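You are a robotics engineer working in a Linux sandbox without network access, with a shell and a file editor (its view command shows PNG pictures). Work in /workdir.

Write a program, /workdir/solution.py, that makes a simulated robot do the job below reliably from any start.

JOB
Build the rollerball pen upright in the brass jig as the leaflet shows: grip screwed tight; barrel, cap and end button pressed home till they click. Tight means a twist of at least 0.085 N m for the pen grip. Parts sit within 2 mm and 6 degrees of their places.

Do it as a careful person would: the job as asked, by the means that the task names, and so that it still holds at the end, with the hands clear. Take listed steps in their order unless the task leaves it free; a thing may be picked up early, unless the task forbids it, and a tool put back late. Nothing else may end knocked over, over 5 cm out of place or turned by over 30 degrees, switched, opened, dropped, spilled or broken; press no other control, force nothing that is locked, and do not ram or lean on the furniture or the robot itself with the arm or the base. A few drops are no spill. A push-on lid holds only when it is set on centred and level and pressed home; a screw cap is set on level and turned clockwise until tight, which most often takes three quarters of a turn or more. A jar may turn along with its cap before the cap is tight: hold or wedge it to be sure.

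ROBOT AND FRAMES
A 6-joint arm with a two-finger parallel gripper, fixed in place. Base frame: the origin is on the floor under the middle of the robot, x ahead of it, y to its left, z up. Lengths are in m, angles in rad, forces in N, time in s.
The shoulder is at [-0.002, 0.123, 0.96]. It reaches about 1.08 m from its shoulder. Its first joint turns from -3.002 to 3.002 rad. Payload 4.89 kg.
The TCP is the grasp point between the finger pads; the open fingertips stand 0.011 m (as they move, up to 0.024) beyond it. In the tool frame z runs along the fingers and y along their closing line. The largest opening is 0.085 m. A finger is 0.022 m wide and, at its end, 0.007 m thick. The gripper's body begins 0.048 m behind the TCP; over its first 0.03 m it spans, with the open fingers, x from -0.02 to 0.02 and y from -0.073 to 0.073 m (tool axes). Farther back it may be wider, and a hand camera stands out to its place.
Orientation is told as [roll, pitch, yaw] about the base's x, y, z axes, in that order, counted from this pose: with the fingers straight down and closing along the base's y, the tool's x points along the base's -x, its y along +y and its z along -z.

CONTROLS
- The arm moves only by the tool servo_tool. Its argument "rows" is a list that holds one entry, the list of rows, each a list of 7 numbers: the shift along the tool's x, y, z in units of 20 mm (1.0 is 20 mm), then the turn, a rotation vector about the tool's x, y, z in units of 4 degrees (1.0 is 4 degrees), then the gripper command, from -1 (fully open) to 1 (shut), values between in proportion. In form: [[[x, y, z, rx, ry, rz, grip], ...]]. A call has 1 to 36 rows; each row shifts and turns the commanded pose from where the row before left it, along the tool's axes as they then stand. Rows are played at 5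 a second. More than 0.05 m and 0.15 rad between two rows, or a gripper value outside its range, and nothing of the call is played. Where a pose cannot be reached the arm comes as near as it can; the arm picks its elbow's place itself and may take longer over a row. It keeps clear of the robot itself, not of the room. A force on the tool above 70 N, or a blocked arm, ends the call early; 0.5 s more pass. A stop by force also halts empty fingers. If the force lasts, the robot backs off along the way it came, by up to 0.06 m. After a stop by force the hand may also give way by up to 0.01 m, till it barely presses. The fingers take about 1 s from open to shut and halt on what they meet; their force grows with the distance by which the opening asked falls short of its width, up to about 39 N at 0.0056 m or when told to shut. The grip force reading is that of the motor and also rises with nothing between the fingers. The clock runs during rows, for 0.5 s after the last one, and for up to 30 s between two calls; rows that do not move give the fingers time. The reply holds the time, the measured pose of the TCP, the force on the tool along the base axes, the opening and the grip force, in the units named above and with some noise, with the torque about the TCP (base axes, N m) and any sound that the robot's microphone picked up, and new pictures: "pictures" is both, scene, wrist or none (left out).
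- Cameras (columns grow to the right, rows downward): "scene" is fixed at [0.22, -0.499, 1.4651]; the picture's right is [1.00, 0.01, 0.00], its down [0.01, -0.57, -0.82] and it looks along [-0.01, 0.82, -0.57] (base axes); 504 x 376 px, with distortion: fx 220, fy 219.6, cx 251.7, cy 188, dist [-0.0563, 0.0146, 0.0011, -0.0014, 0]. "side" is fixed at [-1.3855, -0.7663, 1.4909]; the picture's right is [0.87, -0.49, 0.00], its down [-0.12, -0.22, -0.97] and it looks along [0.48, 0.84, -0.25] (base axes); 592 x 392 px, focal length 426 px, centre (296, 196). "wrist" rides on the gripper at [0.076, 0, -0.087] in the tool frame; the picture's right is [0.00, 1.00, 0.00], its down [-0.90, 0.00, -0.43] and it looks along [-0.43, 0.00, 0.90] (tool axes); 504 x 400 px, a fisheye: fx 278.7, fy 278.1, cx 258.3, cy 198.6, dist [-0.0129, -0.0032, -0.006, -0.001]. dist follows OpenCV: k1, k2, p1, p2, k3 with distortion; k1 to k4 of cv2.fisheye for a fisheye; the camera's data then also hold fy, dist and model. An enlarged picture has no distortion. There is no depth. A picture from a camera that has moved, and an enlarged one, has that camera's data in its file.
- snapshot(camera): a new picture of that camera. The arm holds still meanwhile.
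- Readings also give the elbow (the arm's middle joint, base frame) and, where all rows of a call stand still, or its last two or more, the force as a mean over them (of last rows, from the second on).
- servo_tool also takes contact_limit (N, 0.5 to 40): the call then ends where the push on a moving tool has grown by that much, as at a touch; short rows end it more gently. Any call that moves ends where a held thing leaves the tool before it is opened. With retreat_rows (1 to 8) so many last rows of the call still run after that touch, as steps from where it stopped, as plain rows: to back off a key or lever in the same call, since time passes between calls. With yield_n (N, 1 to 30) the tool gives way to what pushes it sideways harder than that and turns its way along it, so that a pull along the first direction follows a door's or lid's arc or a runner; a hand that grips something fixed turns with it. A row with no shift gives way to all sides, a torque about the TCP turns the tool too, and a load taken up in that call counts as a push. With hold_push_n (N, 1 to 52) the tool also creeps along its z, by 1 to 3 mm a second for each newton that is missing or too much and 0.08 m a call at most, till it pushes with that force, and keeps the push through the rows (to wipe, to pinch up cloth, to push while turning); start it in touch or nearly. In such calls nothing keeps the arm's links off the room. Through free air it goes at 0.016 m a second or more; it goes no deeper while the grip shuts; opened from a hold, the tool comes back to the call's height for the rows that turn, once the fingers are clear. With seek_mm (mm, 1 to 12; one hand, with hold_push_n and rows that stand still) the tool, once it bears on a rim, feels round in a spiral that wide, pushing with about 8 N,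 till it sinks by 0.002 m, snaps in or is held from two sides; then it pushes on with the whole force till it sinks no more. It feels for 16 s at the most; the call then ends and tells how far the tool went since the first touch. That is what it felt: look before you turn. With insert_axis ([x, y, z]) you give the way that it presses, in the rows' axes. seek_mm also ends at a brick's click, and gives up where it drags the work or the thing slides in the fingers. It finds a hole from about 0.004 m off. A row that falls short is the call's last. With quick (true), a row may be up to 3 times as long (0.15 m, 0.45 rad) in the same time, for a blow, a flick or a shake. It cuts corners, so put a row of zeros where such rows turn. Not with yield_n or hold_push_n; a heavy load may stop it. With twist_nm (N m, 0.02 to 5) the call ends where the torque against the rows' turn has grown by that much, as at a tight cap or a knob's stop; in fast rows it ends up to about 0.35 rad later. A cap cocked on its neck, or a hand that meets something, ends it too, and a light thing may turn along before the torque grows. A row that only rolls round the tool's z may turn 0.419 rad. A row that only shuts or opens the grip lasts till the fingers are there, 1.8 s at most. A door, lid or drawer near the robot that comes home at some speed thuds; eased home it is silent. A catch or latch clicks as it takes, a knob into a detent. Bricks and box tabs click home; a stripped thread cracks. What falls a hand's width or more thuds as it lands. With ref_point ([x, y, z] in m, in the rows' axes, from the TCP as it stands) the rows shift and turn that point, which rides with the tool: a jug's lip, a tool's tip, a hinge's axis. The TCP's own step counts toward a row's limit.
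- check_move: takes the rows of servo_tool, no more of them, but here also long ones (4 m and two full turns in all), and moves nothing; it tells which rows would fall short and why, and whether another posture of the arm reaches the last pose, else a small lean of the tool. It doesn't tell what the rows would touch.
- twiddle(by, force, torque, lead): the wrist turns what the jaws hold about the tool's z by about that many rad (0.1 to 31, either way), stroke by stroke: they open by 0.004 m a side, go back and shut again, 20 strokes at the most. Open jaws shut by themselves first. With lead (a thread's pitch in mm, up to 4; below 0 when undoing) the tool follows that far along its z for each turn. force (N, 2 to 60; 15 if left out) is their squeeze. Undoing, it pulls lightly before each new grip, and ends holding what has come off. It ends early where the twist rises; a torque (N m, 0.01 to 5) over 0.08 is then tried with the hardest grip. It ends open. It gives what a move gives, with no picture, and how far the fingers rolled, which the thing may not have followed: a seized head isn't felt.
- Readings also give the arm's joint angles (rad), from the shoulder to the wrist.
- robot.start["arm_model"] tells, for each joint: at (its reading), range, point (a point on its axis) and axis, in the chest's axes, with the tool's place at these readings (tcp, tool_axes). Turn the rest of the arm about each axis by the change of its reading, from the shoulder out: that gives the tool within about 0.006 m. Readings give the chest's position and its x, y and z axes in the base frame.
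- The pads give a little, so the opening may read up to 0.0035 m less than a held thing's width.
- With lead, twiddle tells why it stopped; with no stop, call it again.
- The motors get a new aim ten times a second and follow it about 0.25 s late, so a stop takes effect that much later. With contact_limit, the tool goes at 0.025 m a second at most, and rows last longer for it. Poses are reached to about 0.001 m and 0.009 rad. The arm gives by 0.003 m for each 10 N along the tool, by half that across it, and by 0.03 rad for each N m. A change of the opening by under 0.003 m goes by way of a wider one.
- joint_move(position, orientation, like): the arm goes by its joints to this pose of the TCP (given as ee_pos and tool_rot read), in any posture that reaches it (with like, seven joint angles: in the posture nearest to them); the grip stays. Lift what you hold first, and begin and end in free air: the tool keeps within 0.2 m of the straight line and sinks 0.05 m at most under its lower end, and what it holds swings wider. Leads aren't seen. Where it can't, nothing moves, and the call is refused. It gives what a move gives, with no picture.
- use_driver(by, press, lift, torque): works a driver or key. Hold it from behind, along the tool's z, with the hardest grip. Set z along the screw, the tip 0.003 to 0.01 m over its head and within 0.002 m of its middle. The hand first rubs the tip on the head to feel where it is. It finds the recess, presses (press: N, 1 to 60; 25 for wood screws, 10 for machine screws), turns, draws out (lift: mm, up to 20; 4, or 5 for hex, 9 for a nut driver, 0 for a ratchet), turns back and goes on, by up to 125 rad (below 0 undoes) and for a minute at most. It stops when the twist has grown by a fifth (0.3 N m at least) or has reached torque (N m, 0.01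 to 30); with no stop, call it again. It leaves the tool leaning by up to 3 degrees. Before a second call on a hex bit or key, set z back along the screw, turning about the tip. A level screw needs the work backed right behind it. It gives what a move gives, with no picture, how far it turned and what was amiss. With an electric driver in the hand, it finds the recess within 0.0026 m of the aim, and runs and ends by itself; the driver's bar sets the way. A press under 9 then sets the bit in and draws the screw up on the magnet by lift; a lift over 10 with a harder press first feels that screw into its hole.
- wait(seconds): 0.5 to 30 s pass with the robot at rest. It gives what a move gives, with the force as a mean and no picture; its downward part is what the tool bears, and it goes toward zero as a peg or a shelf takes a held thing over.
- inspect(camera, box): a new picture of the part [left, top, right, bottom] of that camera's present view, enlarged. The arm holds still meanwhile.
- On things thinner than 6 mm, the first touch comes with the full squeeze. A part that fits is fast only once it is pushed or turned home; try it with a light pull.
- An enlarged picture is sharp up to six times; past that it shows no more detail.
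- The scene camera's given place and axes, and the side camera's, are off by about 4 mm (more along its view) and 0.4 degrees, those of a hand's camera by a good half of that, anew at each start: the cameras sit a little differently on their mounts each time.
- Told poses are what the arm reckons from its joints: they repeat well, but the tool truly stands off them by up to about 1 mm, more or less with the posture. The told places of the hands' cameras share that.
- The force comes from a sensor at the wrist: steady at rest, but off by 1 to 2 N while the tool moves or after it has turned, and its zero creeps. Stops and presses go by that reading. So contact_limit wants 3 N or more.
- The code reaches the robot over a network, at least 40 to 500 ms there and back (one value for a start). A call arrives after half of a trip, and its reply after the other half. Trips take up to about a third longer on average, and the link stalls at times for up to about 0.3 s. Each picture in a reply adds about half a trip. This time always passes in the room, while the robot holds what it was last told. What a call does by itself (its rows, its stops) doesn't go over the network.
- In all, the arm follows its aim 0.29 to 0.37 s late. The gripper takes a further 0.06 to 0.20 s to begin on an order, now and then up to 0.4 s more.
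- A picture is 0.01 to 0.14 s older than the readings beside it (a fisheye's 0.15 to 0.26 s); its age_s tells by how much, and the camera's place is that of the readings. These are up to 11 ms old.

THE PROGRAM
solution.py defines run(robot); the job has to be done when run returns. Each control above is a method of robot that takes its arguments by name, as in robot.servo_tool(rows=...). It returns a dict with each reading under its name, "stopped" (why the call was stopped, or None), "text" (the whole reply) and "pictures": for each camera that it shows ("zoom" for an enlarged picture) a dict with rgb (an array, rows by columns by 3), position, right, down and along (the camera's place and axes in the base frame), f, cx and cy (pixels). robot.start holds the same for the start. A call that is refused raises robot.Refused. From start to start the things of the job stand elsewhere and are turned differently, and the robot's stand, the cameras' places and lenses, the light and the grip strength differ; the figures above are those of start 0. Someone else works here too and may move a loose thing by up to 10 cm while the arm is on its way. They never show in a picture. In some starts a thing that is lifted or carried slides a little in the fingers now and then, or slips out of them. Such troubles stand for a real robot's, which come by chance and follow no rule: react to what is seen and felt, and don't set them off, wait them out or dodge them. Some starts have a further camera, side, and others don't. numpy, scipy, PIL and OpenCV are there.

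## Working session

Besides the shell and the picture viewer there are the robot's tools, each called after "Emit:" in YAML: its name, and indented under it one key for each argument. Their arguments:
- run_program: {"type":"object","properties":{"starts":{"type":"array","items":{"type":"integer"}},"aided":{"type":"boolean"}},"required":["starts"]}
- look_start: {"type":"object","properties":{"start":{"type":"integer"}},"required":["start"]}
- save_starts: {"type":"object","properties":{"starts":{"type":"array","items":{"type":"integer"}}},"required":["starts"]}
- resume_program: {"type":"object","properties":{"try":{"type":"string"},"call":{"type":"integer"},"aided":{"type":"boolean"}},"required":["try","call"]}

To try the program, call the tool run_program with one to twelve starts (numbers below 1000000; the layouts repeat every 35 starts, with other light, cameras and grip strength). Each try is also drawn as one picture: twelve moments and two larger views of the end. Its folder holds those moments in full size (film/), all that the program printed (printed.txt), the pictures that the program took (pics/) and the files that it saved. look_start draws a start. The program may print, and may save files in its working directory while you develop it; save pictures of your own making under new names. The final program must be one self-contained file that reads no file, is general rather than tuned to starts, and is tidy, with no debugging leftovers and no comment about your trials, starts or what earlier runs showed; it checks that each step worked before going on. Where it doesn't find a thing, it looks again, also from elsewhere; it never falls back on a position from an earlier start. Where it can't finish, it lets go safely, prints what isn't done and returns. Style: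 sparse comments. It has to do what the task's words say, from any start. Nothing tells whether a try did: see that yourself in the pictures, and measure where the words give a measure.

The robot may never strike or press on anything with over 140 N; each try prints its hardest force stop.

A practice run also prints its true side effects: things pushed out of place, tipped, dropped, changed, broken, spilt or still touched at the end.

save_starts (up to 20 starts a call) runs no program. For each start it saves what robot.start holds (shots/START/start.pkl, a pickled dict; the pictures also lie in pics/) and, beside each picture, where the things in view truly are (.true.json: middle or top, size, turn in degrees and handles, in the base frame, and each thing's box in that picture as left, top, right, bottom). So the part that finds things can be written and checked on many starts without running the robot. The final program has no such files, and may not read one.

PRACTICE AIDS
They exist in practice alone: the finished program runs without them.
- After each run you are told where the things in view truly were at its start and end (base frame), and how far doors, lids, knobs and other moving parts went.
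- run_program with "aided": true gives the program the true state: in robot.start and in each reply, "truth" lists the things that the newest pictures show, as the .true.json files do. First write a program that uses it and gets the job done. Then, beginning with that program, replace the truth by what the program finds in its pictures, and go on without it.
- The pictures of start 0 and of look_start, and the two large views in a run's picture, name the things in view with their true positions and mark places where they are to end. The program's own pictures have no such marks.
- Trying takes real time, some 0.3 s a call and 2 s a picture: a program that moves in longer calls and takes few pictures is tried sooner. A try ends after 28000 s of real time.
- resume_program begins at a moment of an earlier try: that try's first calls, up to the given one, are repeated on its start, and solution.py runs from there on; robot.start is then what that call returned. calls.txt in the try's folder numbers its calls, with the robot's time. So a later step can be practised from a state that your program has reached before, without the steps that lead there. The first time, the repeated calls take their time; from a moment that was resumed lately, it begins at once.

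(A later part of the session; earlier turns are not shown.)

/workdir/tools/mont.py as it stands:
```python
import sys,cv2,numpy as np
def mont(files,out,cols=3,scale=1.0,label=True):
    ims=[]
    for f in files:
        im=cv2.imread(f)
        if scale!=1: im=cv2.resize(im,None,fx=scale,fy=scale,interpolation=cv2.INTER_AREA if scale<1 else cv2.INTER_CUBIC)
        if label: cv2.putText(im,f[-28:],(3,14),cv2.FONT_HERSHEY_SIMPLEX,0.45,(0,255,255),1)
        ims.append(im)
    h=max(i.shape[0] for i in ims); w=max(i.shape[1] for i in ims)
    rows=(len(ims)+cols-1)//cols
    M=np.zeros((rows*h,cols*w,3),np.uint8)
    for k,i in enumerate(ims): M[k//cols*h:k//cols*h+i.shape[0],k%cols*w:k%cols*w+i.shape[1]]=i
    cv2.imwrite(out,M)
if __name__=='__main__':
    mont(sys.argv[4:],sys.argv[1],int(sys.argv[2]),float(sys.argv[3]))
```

View /workdir/tmp/m.png

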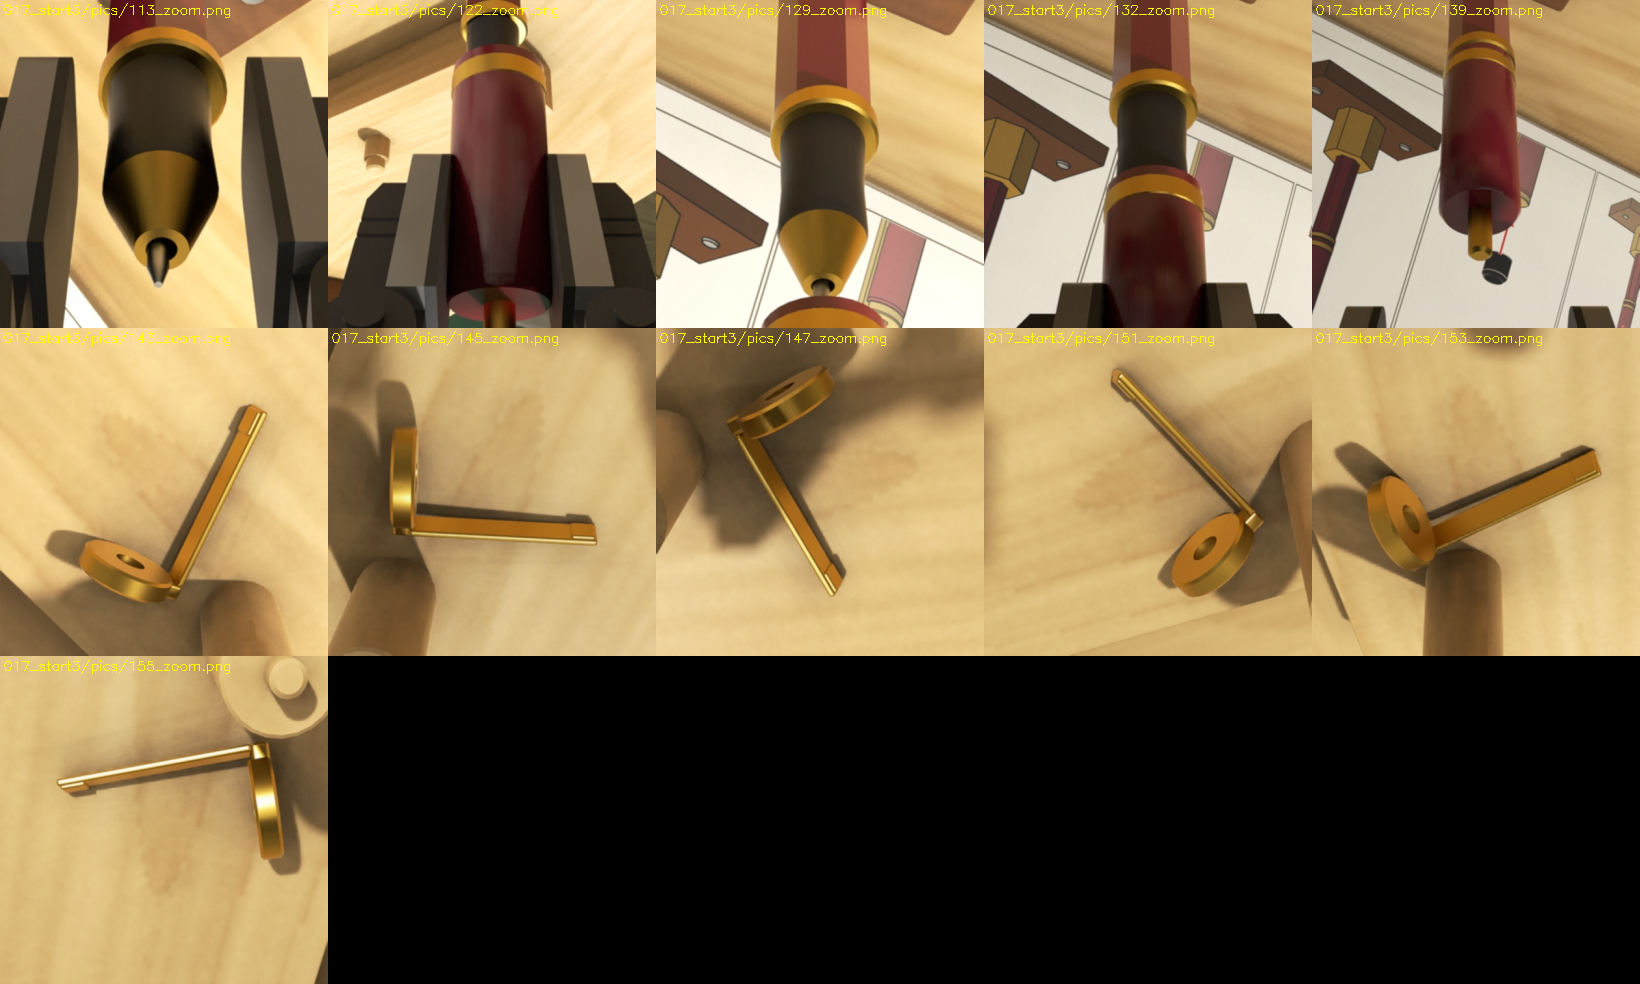

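```bash
cd /workdir; ls; echo; cat src/a_geometry.py src/b_shapes.py
```

```text
dev
pics
runs
shots
solution.py
src
start0
tmp
tools

"""Builds the rollerball pen in the brass jig, guided by the wrist camera and the force sensor."""
import cv2
import numpy as np
from scipy import ndimage
from scipy.spatial.transform import Rotation

MM = 0.001
X, Y, UP = np.eye(3)
DOWNWARD = np.diag([-1.0, 1.0, -1.0])


# ---------------------------------------------------------------- geometry

def unit(v):
    return v / np.maximum(np.linalg.norm(v, axis=-1, keepdims=True), 1e-12)


def wrap(angle, period=2 * np.pi):
    return (angle + period / 2) % period - period / 2


def turn(vector):
    return cv2.Rodrigues(np.asarray(vector, float))[0]


def turn_vector(matrix):
    return Rotation.from_matrix(matrix).as_rotvec()


def bearing(v):
    return np.arctan2(v[1], v[0])


def level(angle):
    return np.array([np.cos(angle), np.sin(angle), 0.0])


def swing(a, b):
    """Rotation vector of the least turn that takes direction a to b."""
    axis = np.cross(a, b)
    return unit(axis) * np.arctan2(np.linalg.norm(axis), a @ b)


class Pose:
    def __init__(self, p=(0, 0, 0), R=np.eye(3)):
        self.p, self.R = np.array(p, float), np.array(R, float)

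    def __matmul__(self, other):
        return Pose(self.p + self.R @ other.p, self.R @ other.R)

    def __call__(self, points):
        return np.asarray(points) @ self.R.T + self.p

    def inverse(self):
        return Pose(-self.p @ self.R, self.R.T)

    def local(self, points):
        return (np.asarray(points) - self.p) @ self.R

    def shifted(self, by):
        return Pose(self.p + by, self.R)

    @property
    def axis(self):
        return self.R[:, 2]

    @property
    def yaw(self):
        return bearing(self.R[:, 0])


def upright(p, yaw=0.0):
    return Pose(p, turn(UP * yaw))


def hand_turn(heading, lean=0.0):
    """Fingers down and leaning towards the heading; the camera trails behind."""
    return turn(UP * heading) @ turn(-Y * lean) @ DOWNWARD


# ---------------------------------------------------------------- shapes (given in mm)

def hexagon(across_flats):
    a = np.radians(30 + 60 * np.arange(6))
    return across_flats / np.sqrt(3) * np.c_[np.cos(a), np.sin(a)]


def rectangle(x0, x1, y0, y1):
    return np.array([[x0, y0], [x1, y0], [x1, y1], [x0, y1]], float)


def circle(radius, count, centre=(0, 0)):
    a = 2 * np.pi * np.arange(count) / count
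    return radius * np.c_[np.cos(a), np.sin(a)] + centre


class Shape:
    """A rigid thing made of convex pieces, with the edges and skin that a camera sees."""

    def __init__(self, pitch=0.8):
        self.pitch = pitch
        self.edges, self.flanks, self.skin = np.zeros((0, 6)), np.zeros((0, 6)), np.zeros((0, 7))
        self.pieces = []

    def line(self, a, b):
        a, b = np.array(a, float), np.array(b, float)
        n = max(2, int(np.linalg.norm(b - a) / self.pitch))
        points = a + np.outer((np.arange(n) + 0.5) / n, b - a)
        self.edges = np.r_[self.edges, np.c_[points * MM, np.tile(unit(b - a), (n, 1))]]
        return self

    def loop(self, corners, z):
        for a, b in zip(corners, np.roll(corners, -1, 0)):
            self.line([*a, z], [*b, z])
        return self

    def rim(self, radius, z, centre=(0, 0)):
        n = max(12, int(2 * np.pi * radius / self.pitch))
        c = circle(1, n)
        rows = np.c_[(radius * c + centre) * MM, np.full(n, z * MM), -c[:, 1], c[:, 0], np.zeros(n)]
        self.edges = np.r_[self.edges, rows]
        return self

    def piece(self, low, z0, high, z1):
        low, high = np.c_[low, np.full(len(low), z0)] * MM, np.c_[high, np.full(len(high), z1)] * MM
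        normals = unit(np.cross(np.roll(low + high, -1, 0) - (low + high), high - low))
        planes = np.c_[normals, np.sum(normals * low, 1)]
        self.pieces.append(np.r_[planes, [[0, 0, 1, z1 * MM], [0, 0, -1, -z0 * MM]]])

    def cover(self, points, normals, colour):
        rows = np.c_[points * MM, np.broadcast_to(normals, points.shape), np.full(len(points), colour)]
        self.skin = np.r_[self.skin, rows]

    def prism(self, corners, z0, z1, colour, drawn=True):
        self.piece(corners, z0, corners, z1)
        step, middle = 2.5 * self.pitch, corners.mean(0)
        heights = np.linspace(z0, z1, 2 * int((z1 - z0) / step) + 3)[1::2]
        for a, b in zip(corners, np.roll(corners, -1, 0)):
            along = np.linspace(a, b, 2 * int(np.linalg.norm(b - a) / step) + 3)[1::2]
            outward = unit(np.array([b[1] - a[1], a[0] - b[0], 0]))
            self.cover(np.array([[*q, z] for q in along for z in heights]), outward, colour)
            face = np.concatenate([middle + k * (along - middle) for k in (0.65, 0.85)])
            self.cover(np.c_[face, np.full(len(face), z1)], UP, colour)
            self.cover(np.c_[face, np.full(len(face), z0)], -UP, colour)
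            if drawn:
                self.line([*a, z0], [*a, z1])
        return self.loop(corners, z0).loop(corners, z1) if drawn else self

    def lathe(self, profile, colour, centre=(0, 0)):
        """A turned piece; the profile lists (radius, height) from the bottom up."""
        for (r0, z0), (r1, z1) in zip(profile, profile[1:]):
            length = np.hypot(r1 - r0, z1 - z0)
            nr, nz = (z1 - z0) / length, (r0 - r1) / length
            if z1 > z0:
                self.piece(circle(r0, 16, centre), z0, circle(r1, 16, centre), z1)
                for k in np.linspace(0, 1, 2 * max(1, round(length / self.pitch)) + 1)[1::2]:
                    row = [*(np.array([*centre, r0 + k * (r1 - r0), z0 + k * (z1 - z0)]) * MM), nr, nz]
                    self.flanks = np.r_[self.flanks, [row]]
            for k in np.linspace(0, 1, 2 * int(length / (2.5 * self.pitch)) + 3)[1::2]:
                r = r0 + k * (r1 - r0)
                c = circle(1, max(6, int(2.5 * r / self.pitch)))
                points = np.c_[r * c + centre, np.full(len(c), z0 + k * (z1 - z0))]
                self.cover(points, np.c_[nr * c, np.full(len(c), nz)], colour)
        return self

    def hides(self, eye, points, slack=0.2 * MM):
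        """Which of the points lie behind this shape, seen from the eye (all in its own frame)."""
        hidden = np.zeros(len(points), bool)
        for planes in self.pieces:
            room = planes[:, 3] - slack - planes[:, :3] @ eye
            rate = (points - eye) @ planes[:, :3].T
            t = room / np.where(np.abs(rate) < 1e-12, 1e-12, rate)
            enters = np.where(rate < 0, t, 0).max(1)
            hidden |= enters < np.where(rate >= 0, t, 1).min(1).clip(max=1)
        return hidden

    def outline(self, eye):
        """Visible edge points, each with a direction across its edge."""
        points = self.edges[:, :3]
        across = unit(np.cross(self.edges[:, 3:], points - eye))
        cx, cy, r, z, nr, nz = self.flanks.T
        cos = (nr * r - nz * (eye[2] - z)) / (nr * np.hypot(eye[0] - cx, eye[1] - cy) + 1e-12)
        seen = np.abs(cos) < 0.98
        for side in (-1, 1):
            a = np.arctan2(eye[1] - cy, eye[0] - cx) + side * np.arccos(cos.clip(-1, 1))
            points = np.r_[points, np.c_[cx + r * np.cos(a), cy + r * np.sin(a), z][seen]]
            across = np.r_[across, np.c_[nr * np.cos(a), nr * np.sin(a), nz][seen]]
        seen = ~self.hides(eye, points, 0.05 * MM)
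        return points[seen], across[seen]

    def surface(self, eye):
        """Visible skin points and their colours."""
        skin = self.skin[np.sum(unit(eye - self.skin[:, :3]) * self.skin[:, 3:6], 1) > 0.3]
        skin = skin[~self.hides(eye, skin[:, :3])]
        return skin[:, :3], skin[:, 6].astype(int)

    def distance(self, points):
        """A lower bound of the distance from each point to the shape."""
        return np.min([(points @ q[:, :3].T - q[:, 3]).max(1) for q in self.pieces], 0)


WOOD, BRASS, RED, BLACK, WALNUT, WHITE, ANY = range(7)
```

```bash
cd /workdir; cat dev/base.py; cat dev/meas.py; cat tools/summ.py; cat tools/last.sh; ls runs; ls tmp
```

```text
import numpy as np, pickle, time
from scipy.spatial.transform import Rotation as Rot
R0=np.diag([-1.,1,-1]); UP=np.array([0,0,1.])
def rv(v): return Rot.from_rotvec(v).as_matrix()
def Rz(a): return rv([0,0,a])
def wrap(a): return (a+np.pi)%(2*np.pi)-np.pi
def unit(v): v=np.asarray(v,float); return v/np.linalg.norm(v)
def down(yaw,tilt=0.0):
    return Rz(yaw)@rv([0,-tilt,0])@R0
def ik(p,R):
    z=R[:,2]; W=p-0.242*z-[0.06,0,0.96]; r=np.hypot(W[0],W[1])
    if r<0.15: return None
    q0=np.arctan2(W[1],W[0])-np.arcsin(0.134/r)
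    u=np.array([np.cos(q0),np.sin(q0),0]); v=np.array([-u[1],u[0],0])
    e=unit(np.cross(z,v)); w=W-0.1*e; a,b=w@u,w[2]
    c=(a*a+b*b-0.425**2-0.392**2)/(2*0.425*0.392)
    if abs(c)>1: return None
    q3=np.arccos(c); q1=np.arctan2(a,b)-np.arctan2(0.392*np.sin(q3),0.425+0.392*c)
    q4=q1+q3-np.arctan2(-e[2],e@u); q5=np.arccos(z@v)
    q6=np.arctan2(-R[:,0]@np.cross(z,e),-R[:,0]@e)
    return np.array([q0,q1,q3,q4,q5,q6])
def split(p,R):
    z=R[:,2]; ax=np.cross(-UP,z); s=np.linalg.norm(ax)
    sw=ax/max(s,1e-9)*np.arctan2(s,-z[2]); x=rv(sw).T@R[:,0]
    q=ik(p,R); yaw=np.arctan2(-x[1],-x[0])
    ref=q[0]-q[5] if q is not None else np.arctan2(p[1],p[0])
    return np.r_[p,sw,ref+wrap(yaw-ref)]
def join(s): return s[:3],rv(s[3:6])@Rz(s[6])@R0
def project(pic,P):
    d=np.atleast_2d(P)-pic['position']
    x,y,z=d@pic['right'],d@pic['down'],d@pic['along']
    if pic.get('model')=='fisheye':
        r=np.hypot(x,y); t=np.arctan2(r,z); k=pic['dist']
        s=t*(1+k[0]*t**2+k[1]*t**4+k[2]*t**6+k[3]*t**8)/np.maximum(r,1e-12)
        u,v=x*s,y*s
    else:
        u,v=x/z,y/z
        if pic.get('model')=='radial':
            k1,k2,p1,p2,k3=pic['dist']; q=u*u+v*v; g=1+k1*q+k2*q*q+k3*q**3
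            u,v=u*g+2*p1*u*v+p2*(q+2*u*u), v*g+p1*(q+2*v*v)+2*p2*u*v
    return np.c_[pic['f']*u+pic['cx'],pic.get('fy',pic['f'])*v+pic['cy']]
class Arm:
    def __init__(s,robot):
        s.r=robot; s.last=robot.start; s.g=-1.0; s.log=[]; s.truth={}
        s.note(robot.start); s.cmd=s.pose()
        s.wrist=robot.start['pictures'].get('wrist') or robot.snapshot(camera='wrist')['pictures']['wrist']
        p,R=s.pose(); w=s.wrist
        s.cp=R.T@(w['position']-p); s.cR=R.T@np.c_[w['right'],w['down'],w['along']]
    def note(s,r):
        for t in r.get('truth') or []: s.truth[t['name']]=t
    def pose(s):
        return np.array(s.last['ee_pos']),Rot.from_euler('xyz',s.last['tool_rot']).as_matrix()@R0
    def rows(s,goals,step=0.04,turn=0.13):
        p,R=s.cmd; out=[]
        for g in goals:
            a,b=split(p,R),split(np.asarray(g[0],float),g[1]); d=b-a
            n=max(1,int(np.ceil(max(np.linalg.norm(d[:3])/step,np.hypot(np.linalg.norm(d[3:6]),d[6])/turn))))
            for k in range(1,n+1):
                q,Q=join(a+d*k/n)
                out.append([*(R.T@(q-p)/0.02),*(Rot.from_matrix(R.T@Q).as_rotvec()/np.radians(4)),s.g]); p,R=q,Q
        return out
    def play(s,rows,**kw):
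        for i in range(0,len(rows),36):
            s.last=s.r.servo_tool(rows=[[[float(x) for x in r] for r in rows[i:i+36]]],**kw)
            s.note(s.last); p,R=s.cmd
            for r in rows[i:i+36]: p,R=p+R@np.array(r[:3])*0.02,R@rv(np.array(r[3:6])*np.radians(4))
            s.cmd=(p,R)
            if s.last['stopped']: s.cmd=s.pose(); break
        return s.last
    def path(s,goals,step=0.04,turn=0.13,hold=1,**kw):
        r=s.play(s.rows(goals,step,turn)+[[0]*6+[s.g]]*hold,**kw)
        q,Q=s.pose(); p,R=goals[-1]
        say('err',np.round((q-p)*1e3,1),np.round(np.degrees(Rot.from_matrix(Q@R.T).as_rotvec()),2),r['stopped'],r['contact_force'],'t',r['t'])
        return r
    def move(s,p,R,**kw): return s.path([(np.asarray(p,float),R)],**kw)
    def grip(s,w,hold=0):
        s.g=float(np.clip(1-2*w/0.085,-1,1)); return s.play([[0]*6+[s.g]]*(1+hold))
    def keep(s,r,cam,tag):
        z=r['pictures'][cam]; p,R=s.pose(); s.note(r)
        s.log.append(dict(tag=tag,pic=z,p=p,R=R,truth=r.get('truth'),q=s.last['joint angles'],w=s.last['grip_width'],rp=r.get('ee_pos'),rr=r.get('tool_rot')))
        return z
    def snap(s,tag='',cam='wrist'): return s.keep(s.r.snapshot(camera=cam),cam,tag)
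    def box(s,b,tag='',cam='wrist'): return s.keep(s.r.inspect(camera=cam,box=[float(x) for x in b]),'zoom',tag)
    def zoom(s,P,half,tag=''):
        p,R=s.pose(); w=dict(s.wrist); C=R@s.cR
        w.update(position=p+R@s.cp,right=C[:,0],down=C[:,1],along=C[:,2])
        u,v=project(w,P)[0]; h=max(42,half/np.linalg.norm(P-w['position'])*w['f'])
        return s.box([max(0,u-h),max(0,v-h),min(504,u+h),min(400,v+h)],tag)
    def save(s): pickle.dump(dict(log=s.log,truth=s.truth,wrist=s.wrist,cp=s.cp,cR=s.cR),open('log.pkl','wb'))
def say(*a): print(*a,file=open('say.txt','a'))
def view(A,P,yaw,tilt,dist,off=0.2):
    """pose that puts P at dist from the camera, off rad above its axis"""
    R=down(yaw,tilt); a=np.arcsin(0.43)-off
    return np.asarray(P)-R@(np.array([0.076,0,-0.087])+dist*np.array([-np.sin(a),0,np.cos(a)])),R
def sidezoom(A,P,half,tag,cam='scene'):
    w=A.r.start['pictures'][cam]; u,v=project(w,P)[0]; h=max(32,half/np.linalg.norm(P-w['position'])*w['f'])
    H,W=w['rgb'].shape[:2]
    return A.box([max(0,u-h),max(0,v-h),min(W,u+h),min(H,v+h)],tag,cam)
def err(A,p,R):
    q,Q=A.pose(); return q-p,Rot.from_matrix(Q@R.T).as_rotvec()
def short(r): return short0(r).replace('the force on the tool changed by as much as was asked; the commanded pose now lies on the row\'s line, as far along as the tool got','CONTACT')
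def short0(r): return ' | '.join(l for l in r['text'].split('\n') if not l.startswith(('t:','chest','elbow','joint','tool_rot','torque','grip_force')))
def settle(A,p,R,n=4,tol=0.00025):
    """p: wanted TCP position with the rotation as it stands"""
    for i in range(n):
        d=p-A.pose()[0]
        if np.linalg.norm(d[:2])<tol: break
        c,C=A.cmd; say('  d',np.round(d*1e3,1))
        A.path([(c+d*[1,1,0]+[0,0,0.002]+0.0015*unit(d*[1,1,0]),C),(c+d*[1,1,0],C)],hold=0)
    say('settled',i,np.round((A.pose()[0]-p)*1e3,1))
def align(A,inhand,target):
    """bring the tool-frame point onto the target"""
    p,R=A.pose(); settle(A,target-R@inhand,R)
def press(A,dz,lim,step=0.001):
    r=A.play(zrows(A,-dz,step),contact_limit=lim); say('press',dz,lim,short(r)); return r
def zrows(A,dz,step,g=None):
    p,R=A.cmd; n=max(1,int(np.ceil(abs(dz)/step-1e-6)))
    return [[*(R.T@UP*dz/n/0.02),0,0,0,A.g]]*n

def pick(A,foot,h,yaw,lean,w,deep=0.012,lift=0.06,shut=0.0,tag=''):
    R=down(yaw,lean); g=foot+[0,0,h]-R[:,2]*deep; q,Q=A.cmd
    A.g=1-2*w/0.085
    A.path([(np.r_[q[:2],1.13],Q),(np.r_[g[:2],1.13],R),(g+[0,0,0.03],R)]); A.move(g,R,step=0.015); settle(A,g,R)
    p,R=A.pose(); ih=R.T@(foot-p); ih[1]=0
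    say(short(A.grip(shut,1))); A.play(zrows(A,lift,0.01)); p,R=A.pose(); A.zoom(p+R@ih+[0,0,h/2],0.02+h/4,'held '+tag)
    return ih
def hover(A,ih,T,yaw,lean,gap=0.004,tag=''):
    R=down(yaw,lean); h=T+[0,0,gap]-R@ih; q,Q=A.cmd; z=max(1.13,h[2]+0.04)
    A.path([(np.r_[q[:2],z],Q),(np.r_[h[:2],z],R),(h+[0,0,0.015],R)]); A.move(h,R,step=0.01); align(A,ih,T+[0,0,gap])
    A.zoom(T+[0,0,0.004],0.02,'hover '+tag)
def let(A,w,up=0.05):
    say(short(A.grip(w))); A.play(zrows(A,up,0.015))
mm=1e-3; rad=np.radians
J=np.array([624.93,287.26,900.4])*mm
# offline shape measurement
import sys; sys.path.insert(0,'tools')
exec(open('src/a_geometry.py').read()); exec(open('src/b_shapes.py').read())
import pickle
from scipy.optimize import least_squares
np.set_printoptions(precision=2,suppress=True,linewidth=150)
def cam(e,cal):
    z=e['pic']; R=e['R']; C=np.c_[z['right'],z['down'],z['along']]
    u,_,v=np.linalg.svd(C); C=u@v
    return Pose(z['position']+R@cal[:3]*MM,R@turn(cal[3:]*1e-3)@R.T@C)
def proj(e,c,P):
    q=c.local(P); z=e['pic']; return q[:,:2]/q[:,2:]*z['f']+[z['cx'],z['cy']]
def edges(e,uv,n,L):
    if 'im' not in e: e['im']=cv2.GaussianBlur(e['pic']['rgb'].astype(np.float32),(0,0),0.8)
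    s=np.arange(-L-1,L+1.1,0.5); t=np.c_[-n[:,1],n[:,0]]
    pr=0
    for k in (-1.5,0,1.5):
        g=(uv+k*t)[:,None]+s[None,:,None]*n[:,None]
        pr=pr+cv2.remap(e['im'],g[...,0].astype(np.float32),g[...,1].astype(np.float32),cv2.INTER_LINEAR,borderMode=cv2.BORDER_REPLICATE)/3
    d=pr[:,4:]-pr[:,:-4]; m=(pr[:,4:]+pr[:,:-4])/2+12; s=s[2:-2]
    mag=np.linalg.norm(d,axis=2); rel=d/m; lum=rel.mean(2,keepdims=True)
    st=np.sqrt(lum[...,0]**2+6*((rel-lum)**2).sum(2))
    pk=np.zeros_like(mag,bool); pk[:,1:-1]=(mag[:,1:-1]>mag[:,:-2])&(mag[:,1:-1]>=mag[:,2:])
    sub=np.zeros_like(mag); sub[:,1:-1]=0.25*(mag[:,:-2]-mag[:,2:])/np.minimum(mag[:,:-2]-2*mag[:,1:-1]+mag[:,2:],-1e-6)
    return s+np.where(pk,sub,0), np.where(pk,st**2/(st**2+0.12**2),0)
def outline_all(sh,eye):
    # fixed ordering for differentiation
    points=sh.edges[:,:3]; across=unit(np.cross(sh.edges[:,3:],points-eye)); ok=np.ones(len(points),bool)
    cx,cy,r,z,nr,nz=sh.flanks.T
    cos=(nr*r-nz*(eye[2]-z))/(nr*np.hypot(eye[0]-cx,eye[1]-cy)+1e-12)
    for side in(-1,1):
        a=np.arctan2(eye[1]-cy,eye[0]-cx)+side*np.arccos(cos.clip(-1,1))
        points=np.r_[points,np.c_[cx+r*np.cos(a),cy+r*np.sin(a),z]]; across=np.r_[across,np.c_[nr*np.cos(a),nr*np.sin(a),nz]]; ok=np.r_[ok,abs(cos)<.98]
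    return points,across,ok
def draw(items,cal,out,cols=4,scale=1.0):
    ims=[]
    for sh,pose,es in items:
        for e in es:
            c=cam(e,cal); P,N=sh.outline(pose.local(c.p)); uv=proj(e,c,pose(P))
            im=cv2.resize(e['pic']['rgb'][...,::-1],None,fx=scale,fy=scale,interpolation=cv2.INTER_CUBIC).copy()
            for u,v in (uv+.5)*scale-.5:
                if abs(u)<3000 and abs(v)<3000: cv2.circle(im,(int(u*16),int(v*16)),14,(255,255,0),-1,cv2.LINE_AA,4)
            ims.append(im)
    h=max(i.shape[0] for i in ims); w=max(i.shape[1] for i in ims)
    M=np.zeros(((len(ims)+cols-1)//cols*h,cols*w,3),np.uint8)
    for k,i in enumerate(ims): M[k//cols*h:k//cols*h+i.shape[0],k%cols*w:k%cols*w+i.shape[1]]=i
    cv2.imwrite(out,M)
def solve(build,x0,sig,sched=(20,12,8,5,3,2,1.5,1,1)):
    """build(x)->(cal,[(shape,pose,entries)]); correspondences by nearest model point"""
    x=np.array(x0,float); x0=x.copy(); sig=np.array(sig,float); free=np.flatnonzero(sig>0)
    for sg in sched:
        cal,items=build(x); obs=[]
        for k,(sh,pose,es) in enumerate(items):
            for e in es:
                c=cam(e,cal); P,N=sh.outline(pose.local(c.p))
                uv=proj(e,c,pose(P)); n=unit(proj(e,c,pose(P+1e-4*N))-uv)
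                H,W=e['pic']['rgb'].shape[:2]; ok=(uv>4).all(1)&(uv<[W-5,H-5]).all(1)
                P,uv,n=P[ok],uv[ok],n[ok]
                if not len(P): continue
                s,st=edges(e,uv,n,int(2.5*sg+2)); w=st*np.exp(-s**2/(2*sg*sg)); j=w.argmax(1); i=np.arange(len(j))
                obs.append((k,e,P,uv,n,s[i,j],w[i,j]))
        r=np.concatenate([o[5] for o in obs]); w=np.concatenate([o[6] for o in obs]); J=[]
        for f in free:
            y=x.copy(); y[f]+=1e-3; cal2,it2=build(y); col=[]
            for k,e,P,uv,n,_,_ in obs:
                sh,pose,_=it2[k]; c=cam(e,cal2); Q=outline_all(sh,pose.local(c.p))[0]
                Q0=outline_all(items[k][0],items[k][1].local(cam(e,cal).p))[0]
                if len(Q)!=len(Q0): idx=((P[:,None]-Q[None])**2).sum(2).argmin(1); D=np.clip(Q[idx]-P,-2e-6,2e-6)
                else: idx=((P[:,None]-Q0[None])**2).sum(2).argmin(1); D=Q[idx]-Q0[idx]
                col.append(((proj(e,c,pose(P+D))-uv)*n).sum(1)/1e-3)
            J.append(np.concatenate(col))
        J=np.array(J).T; W=w/(max(sg,1)**2*4)
        H=J.T@(J*W[:,None])+np.diag(1/sig[free]**2)
        x[free]+=np.linalg.solve(H,J.T@(W*r)-(x-x0)[free]/sig[free]**2)
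    print('support',w.mean().round(2),'rms',np.sqrt((w*r*r).sum()/w.sum()).round(2))
    return x
import pickle,json,glob,numpy as np
for s in range(35):
    d=pickle.load(open(f'shots/{s}/start.pkl','rb'))
    th={}
    for f in glob.glob(f'shots/{s}/pics/*.true.json'):
        for t in json.load(open(f))['things']: th[t['name']]=t
    print(s,'ee',np.round(d['ee_pos'],2),'cams',len(d['pictures']),'scene',np.round(d['pictures']['scene']['position'],2),np.round(d['pictures']['scene']['along'],2))
    for n,t in sorted(th.items()):
        if 'size' in t: print('    ',n,t['centre'],t['yaw'],t['tilt'],t['foot_top_z'][0], t['size'] if n not in('end button','ink refill','pen barrel','pen cap','pen grip','pocket clip','leaflet','peg board') else '')
        else: print('    ',t)
# usage: last.sh cols scale
cd /workdir; d=$(ls -d runs/* | tail -1); echo $d; cat $d/say.txt; python3 tools/mont.py tmp/m.png ${1:-4} ${2:-0.75} $d/pics/*zoom.png
002_start1
004_start3
005_start3
006_start0
006_start28
006_start5
006_start7
007_start3
008_start3
009_start3
010_start3
011_start3
012_start3
013_start3
014_start3
015_start14
016_start3
017_start3
h.py
m.png
m1.py
m2.png
m2.py
m3.png
t.py
```

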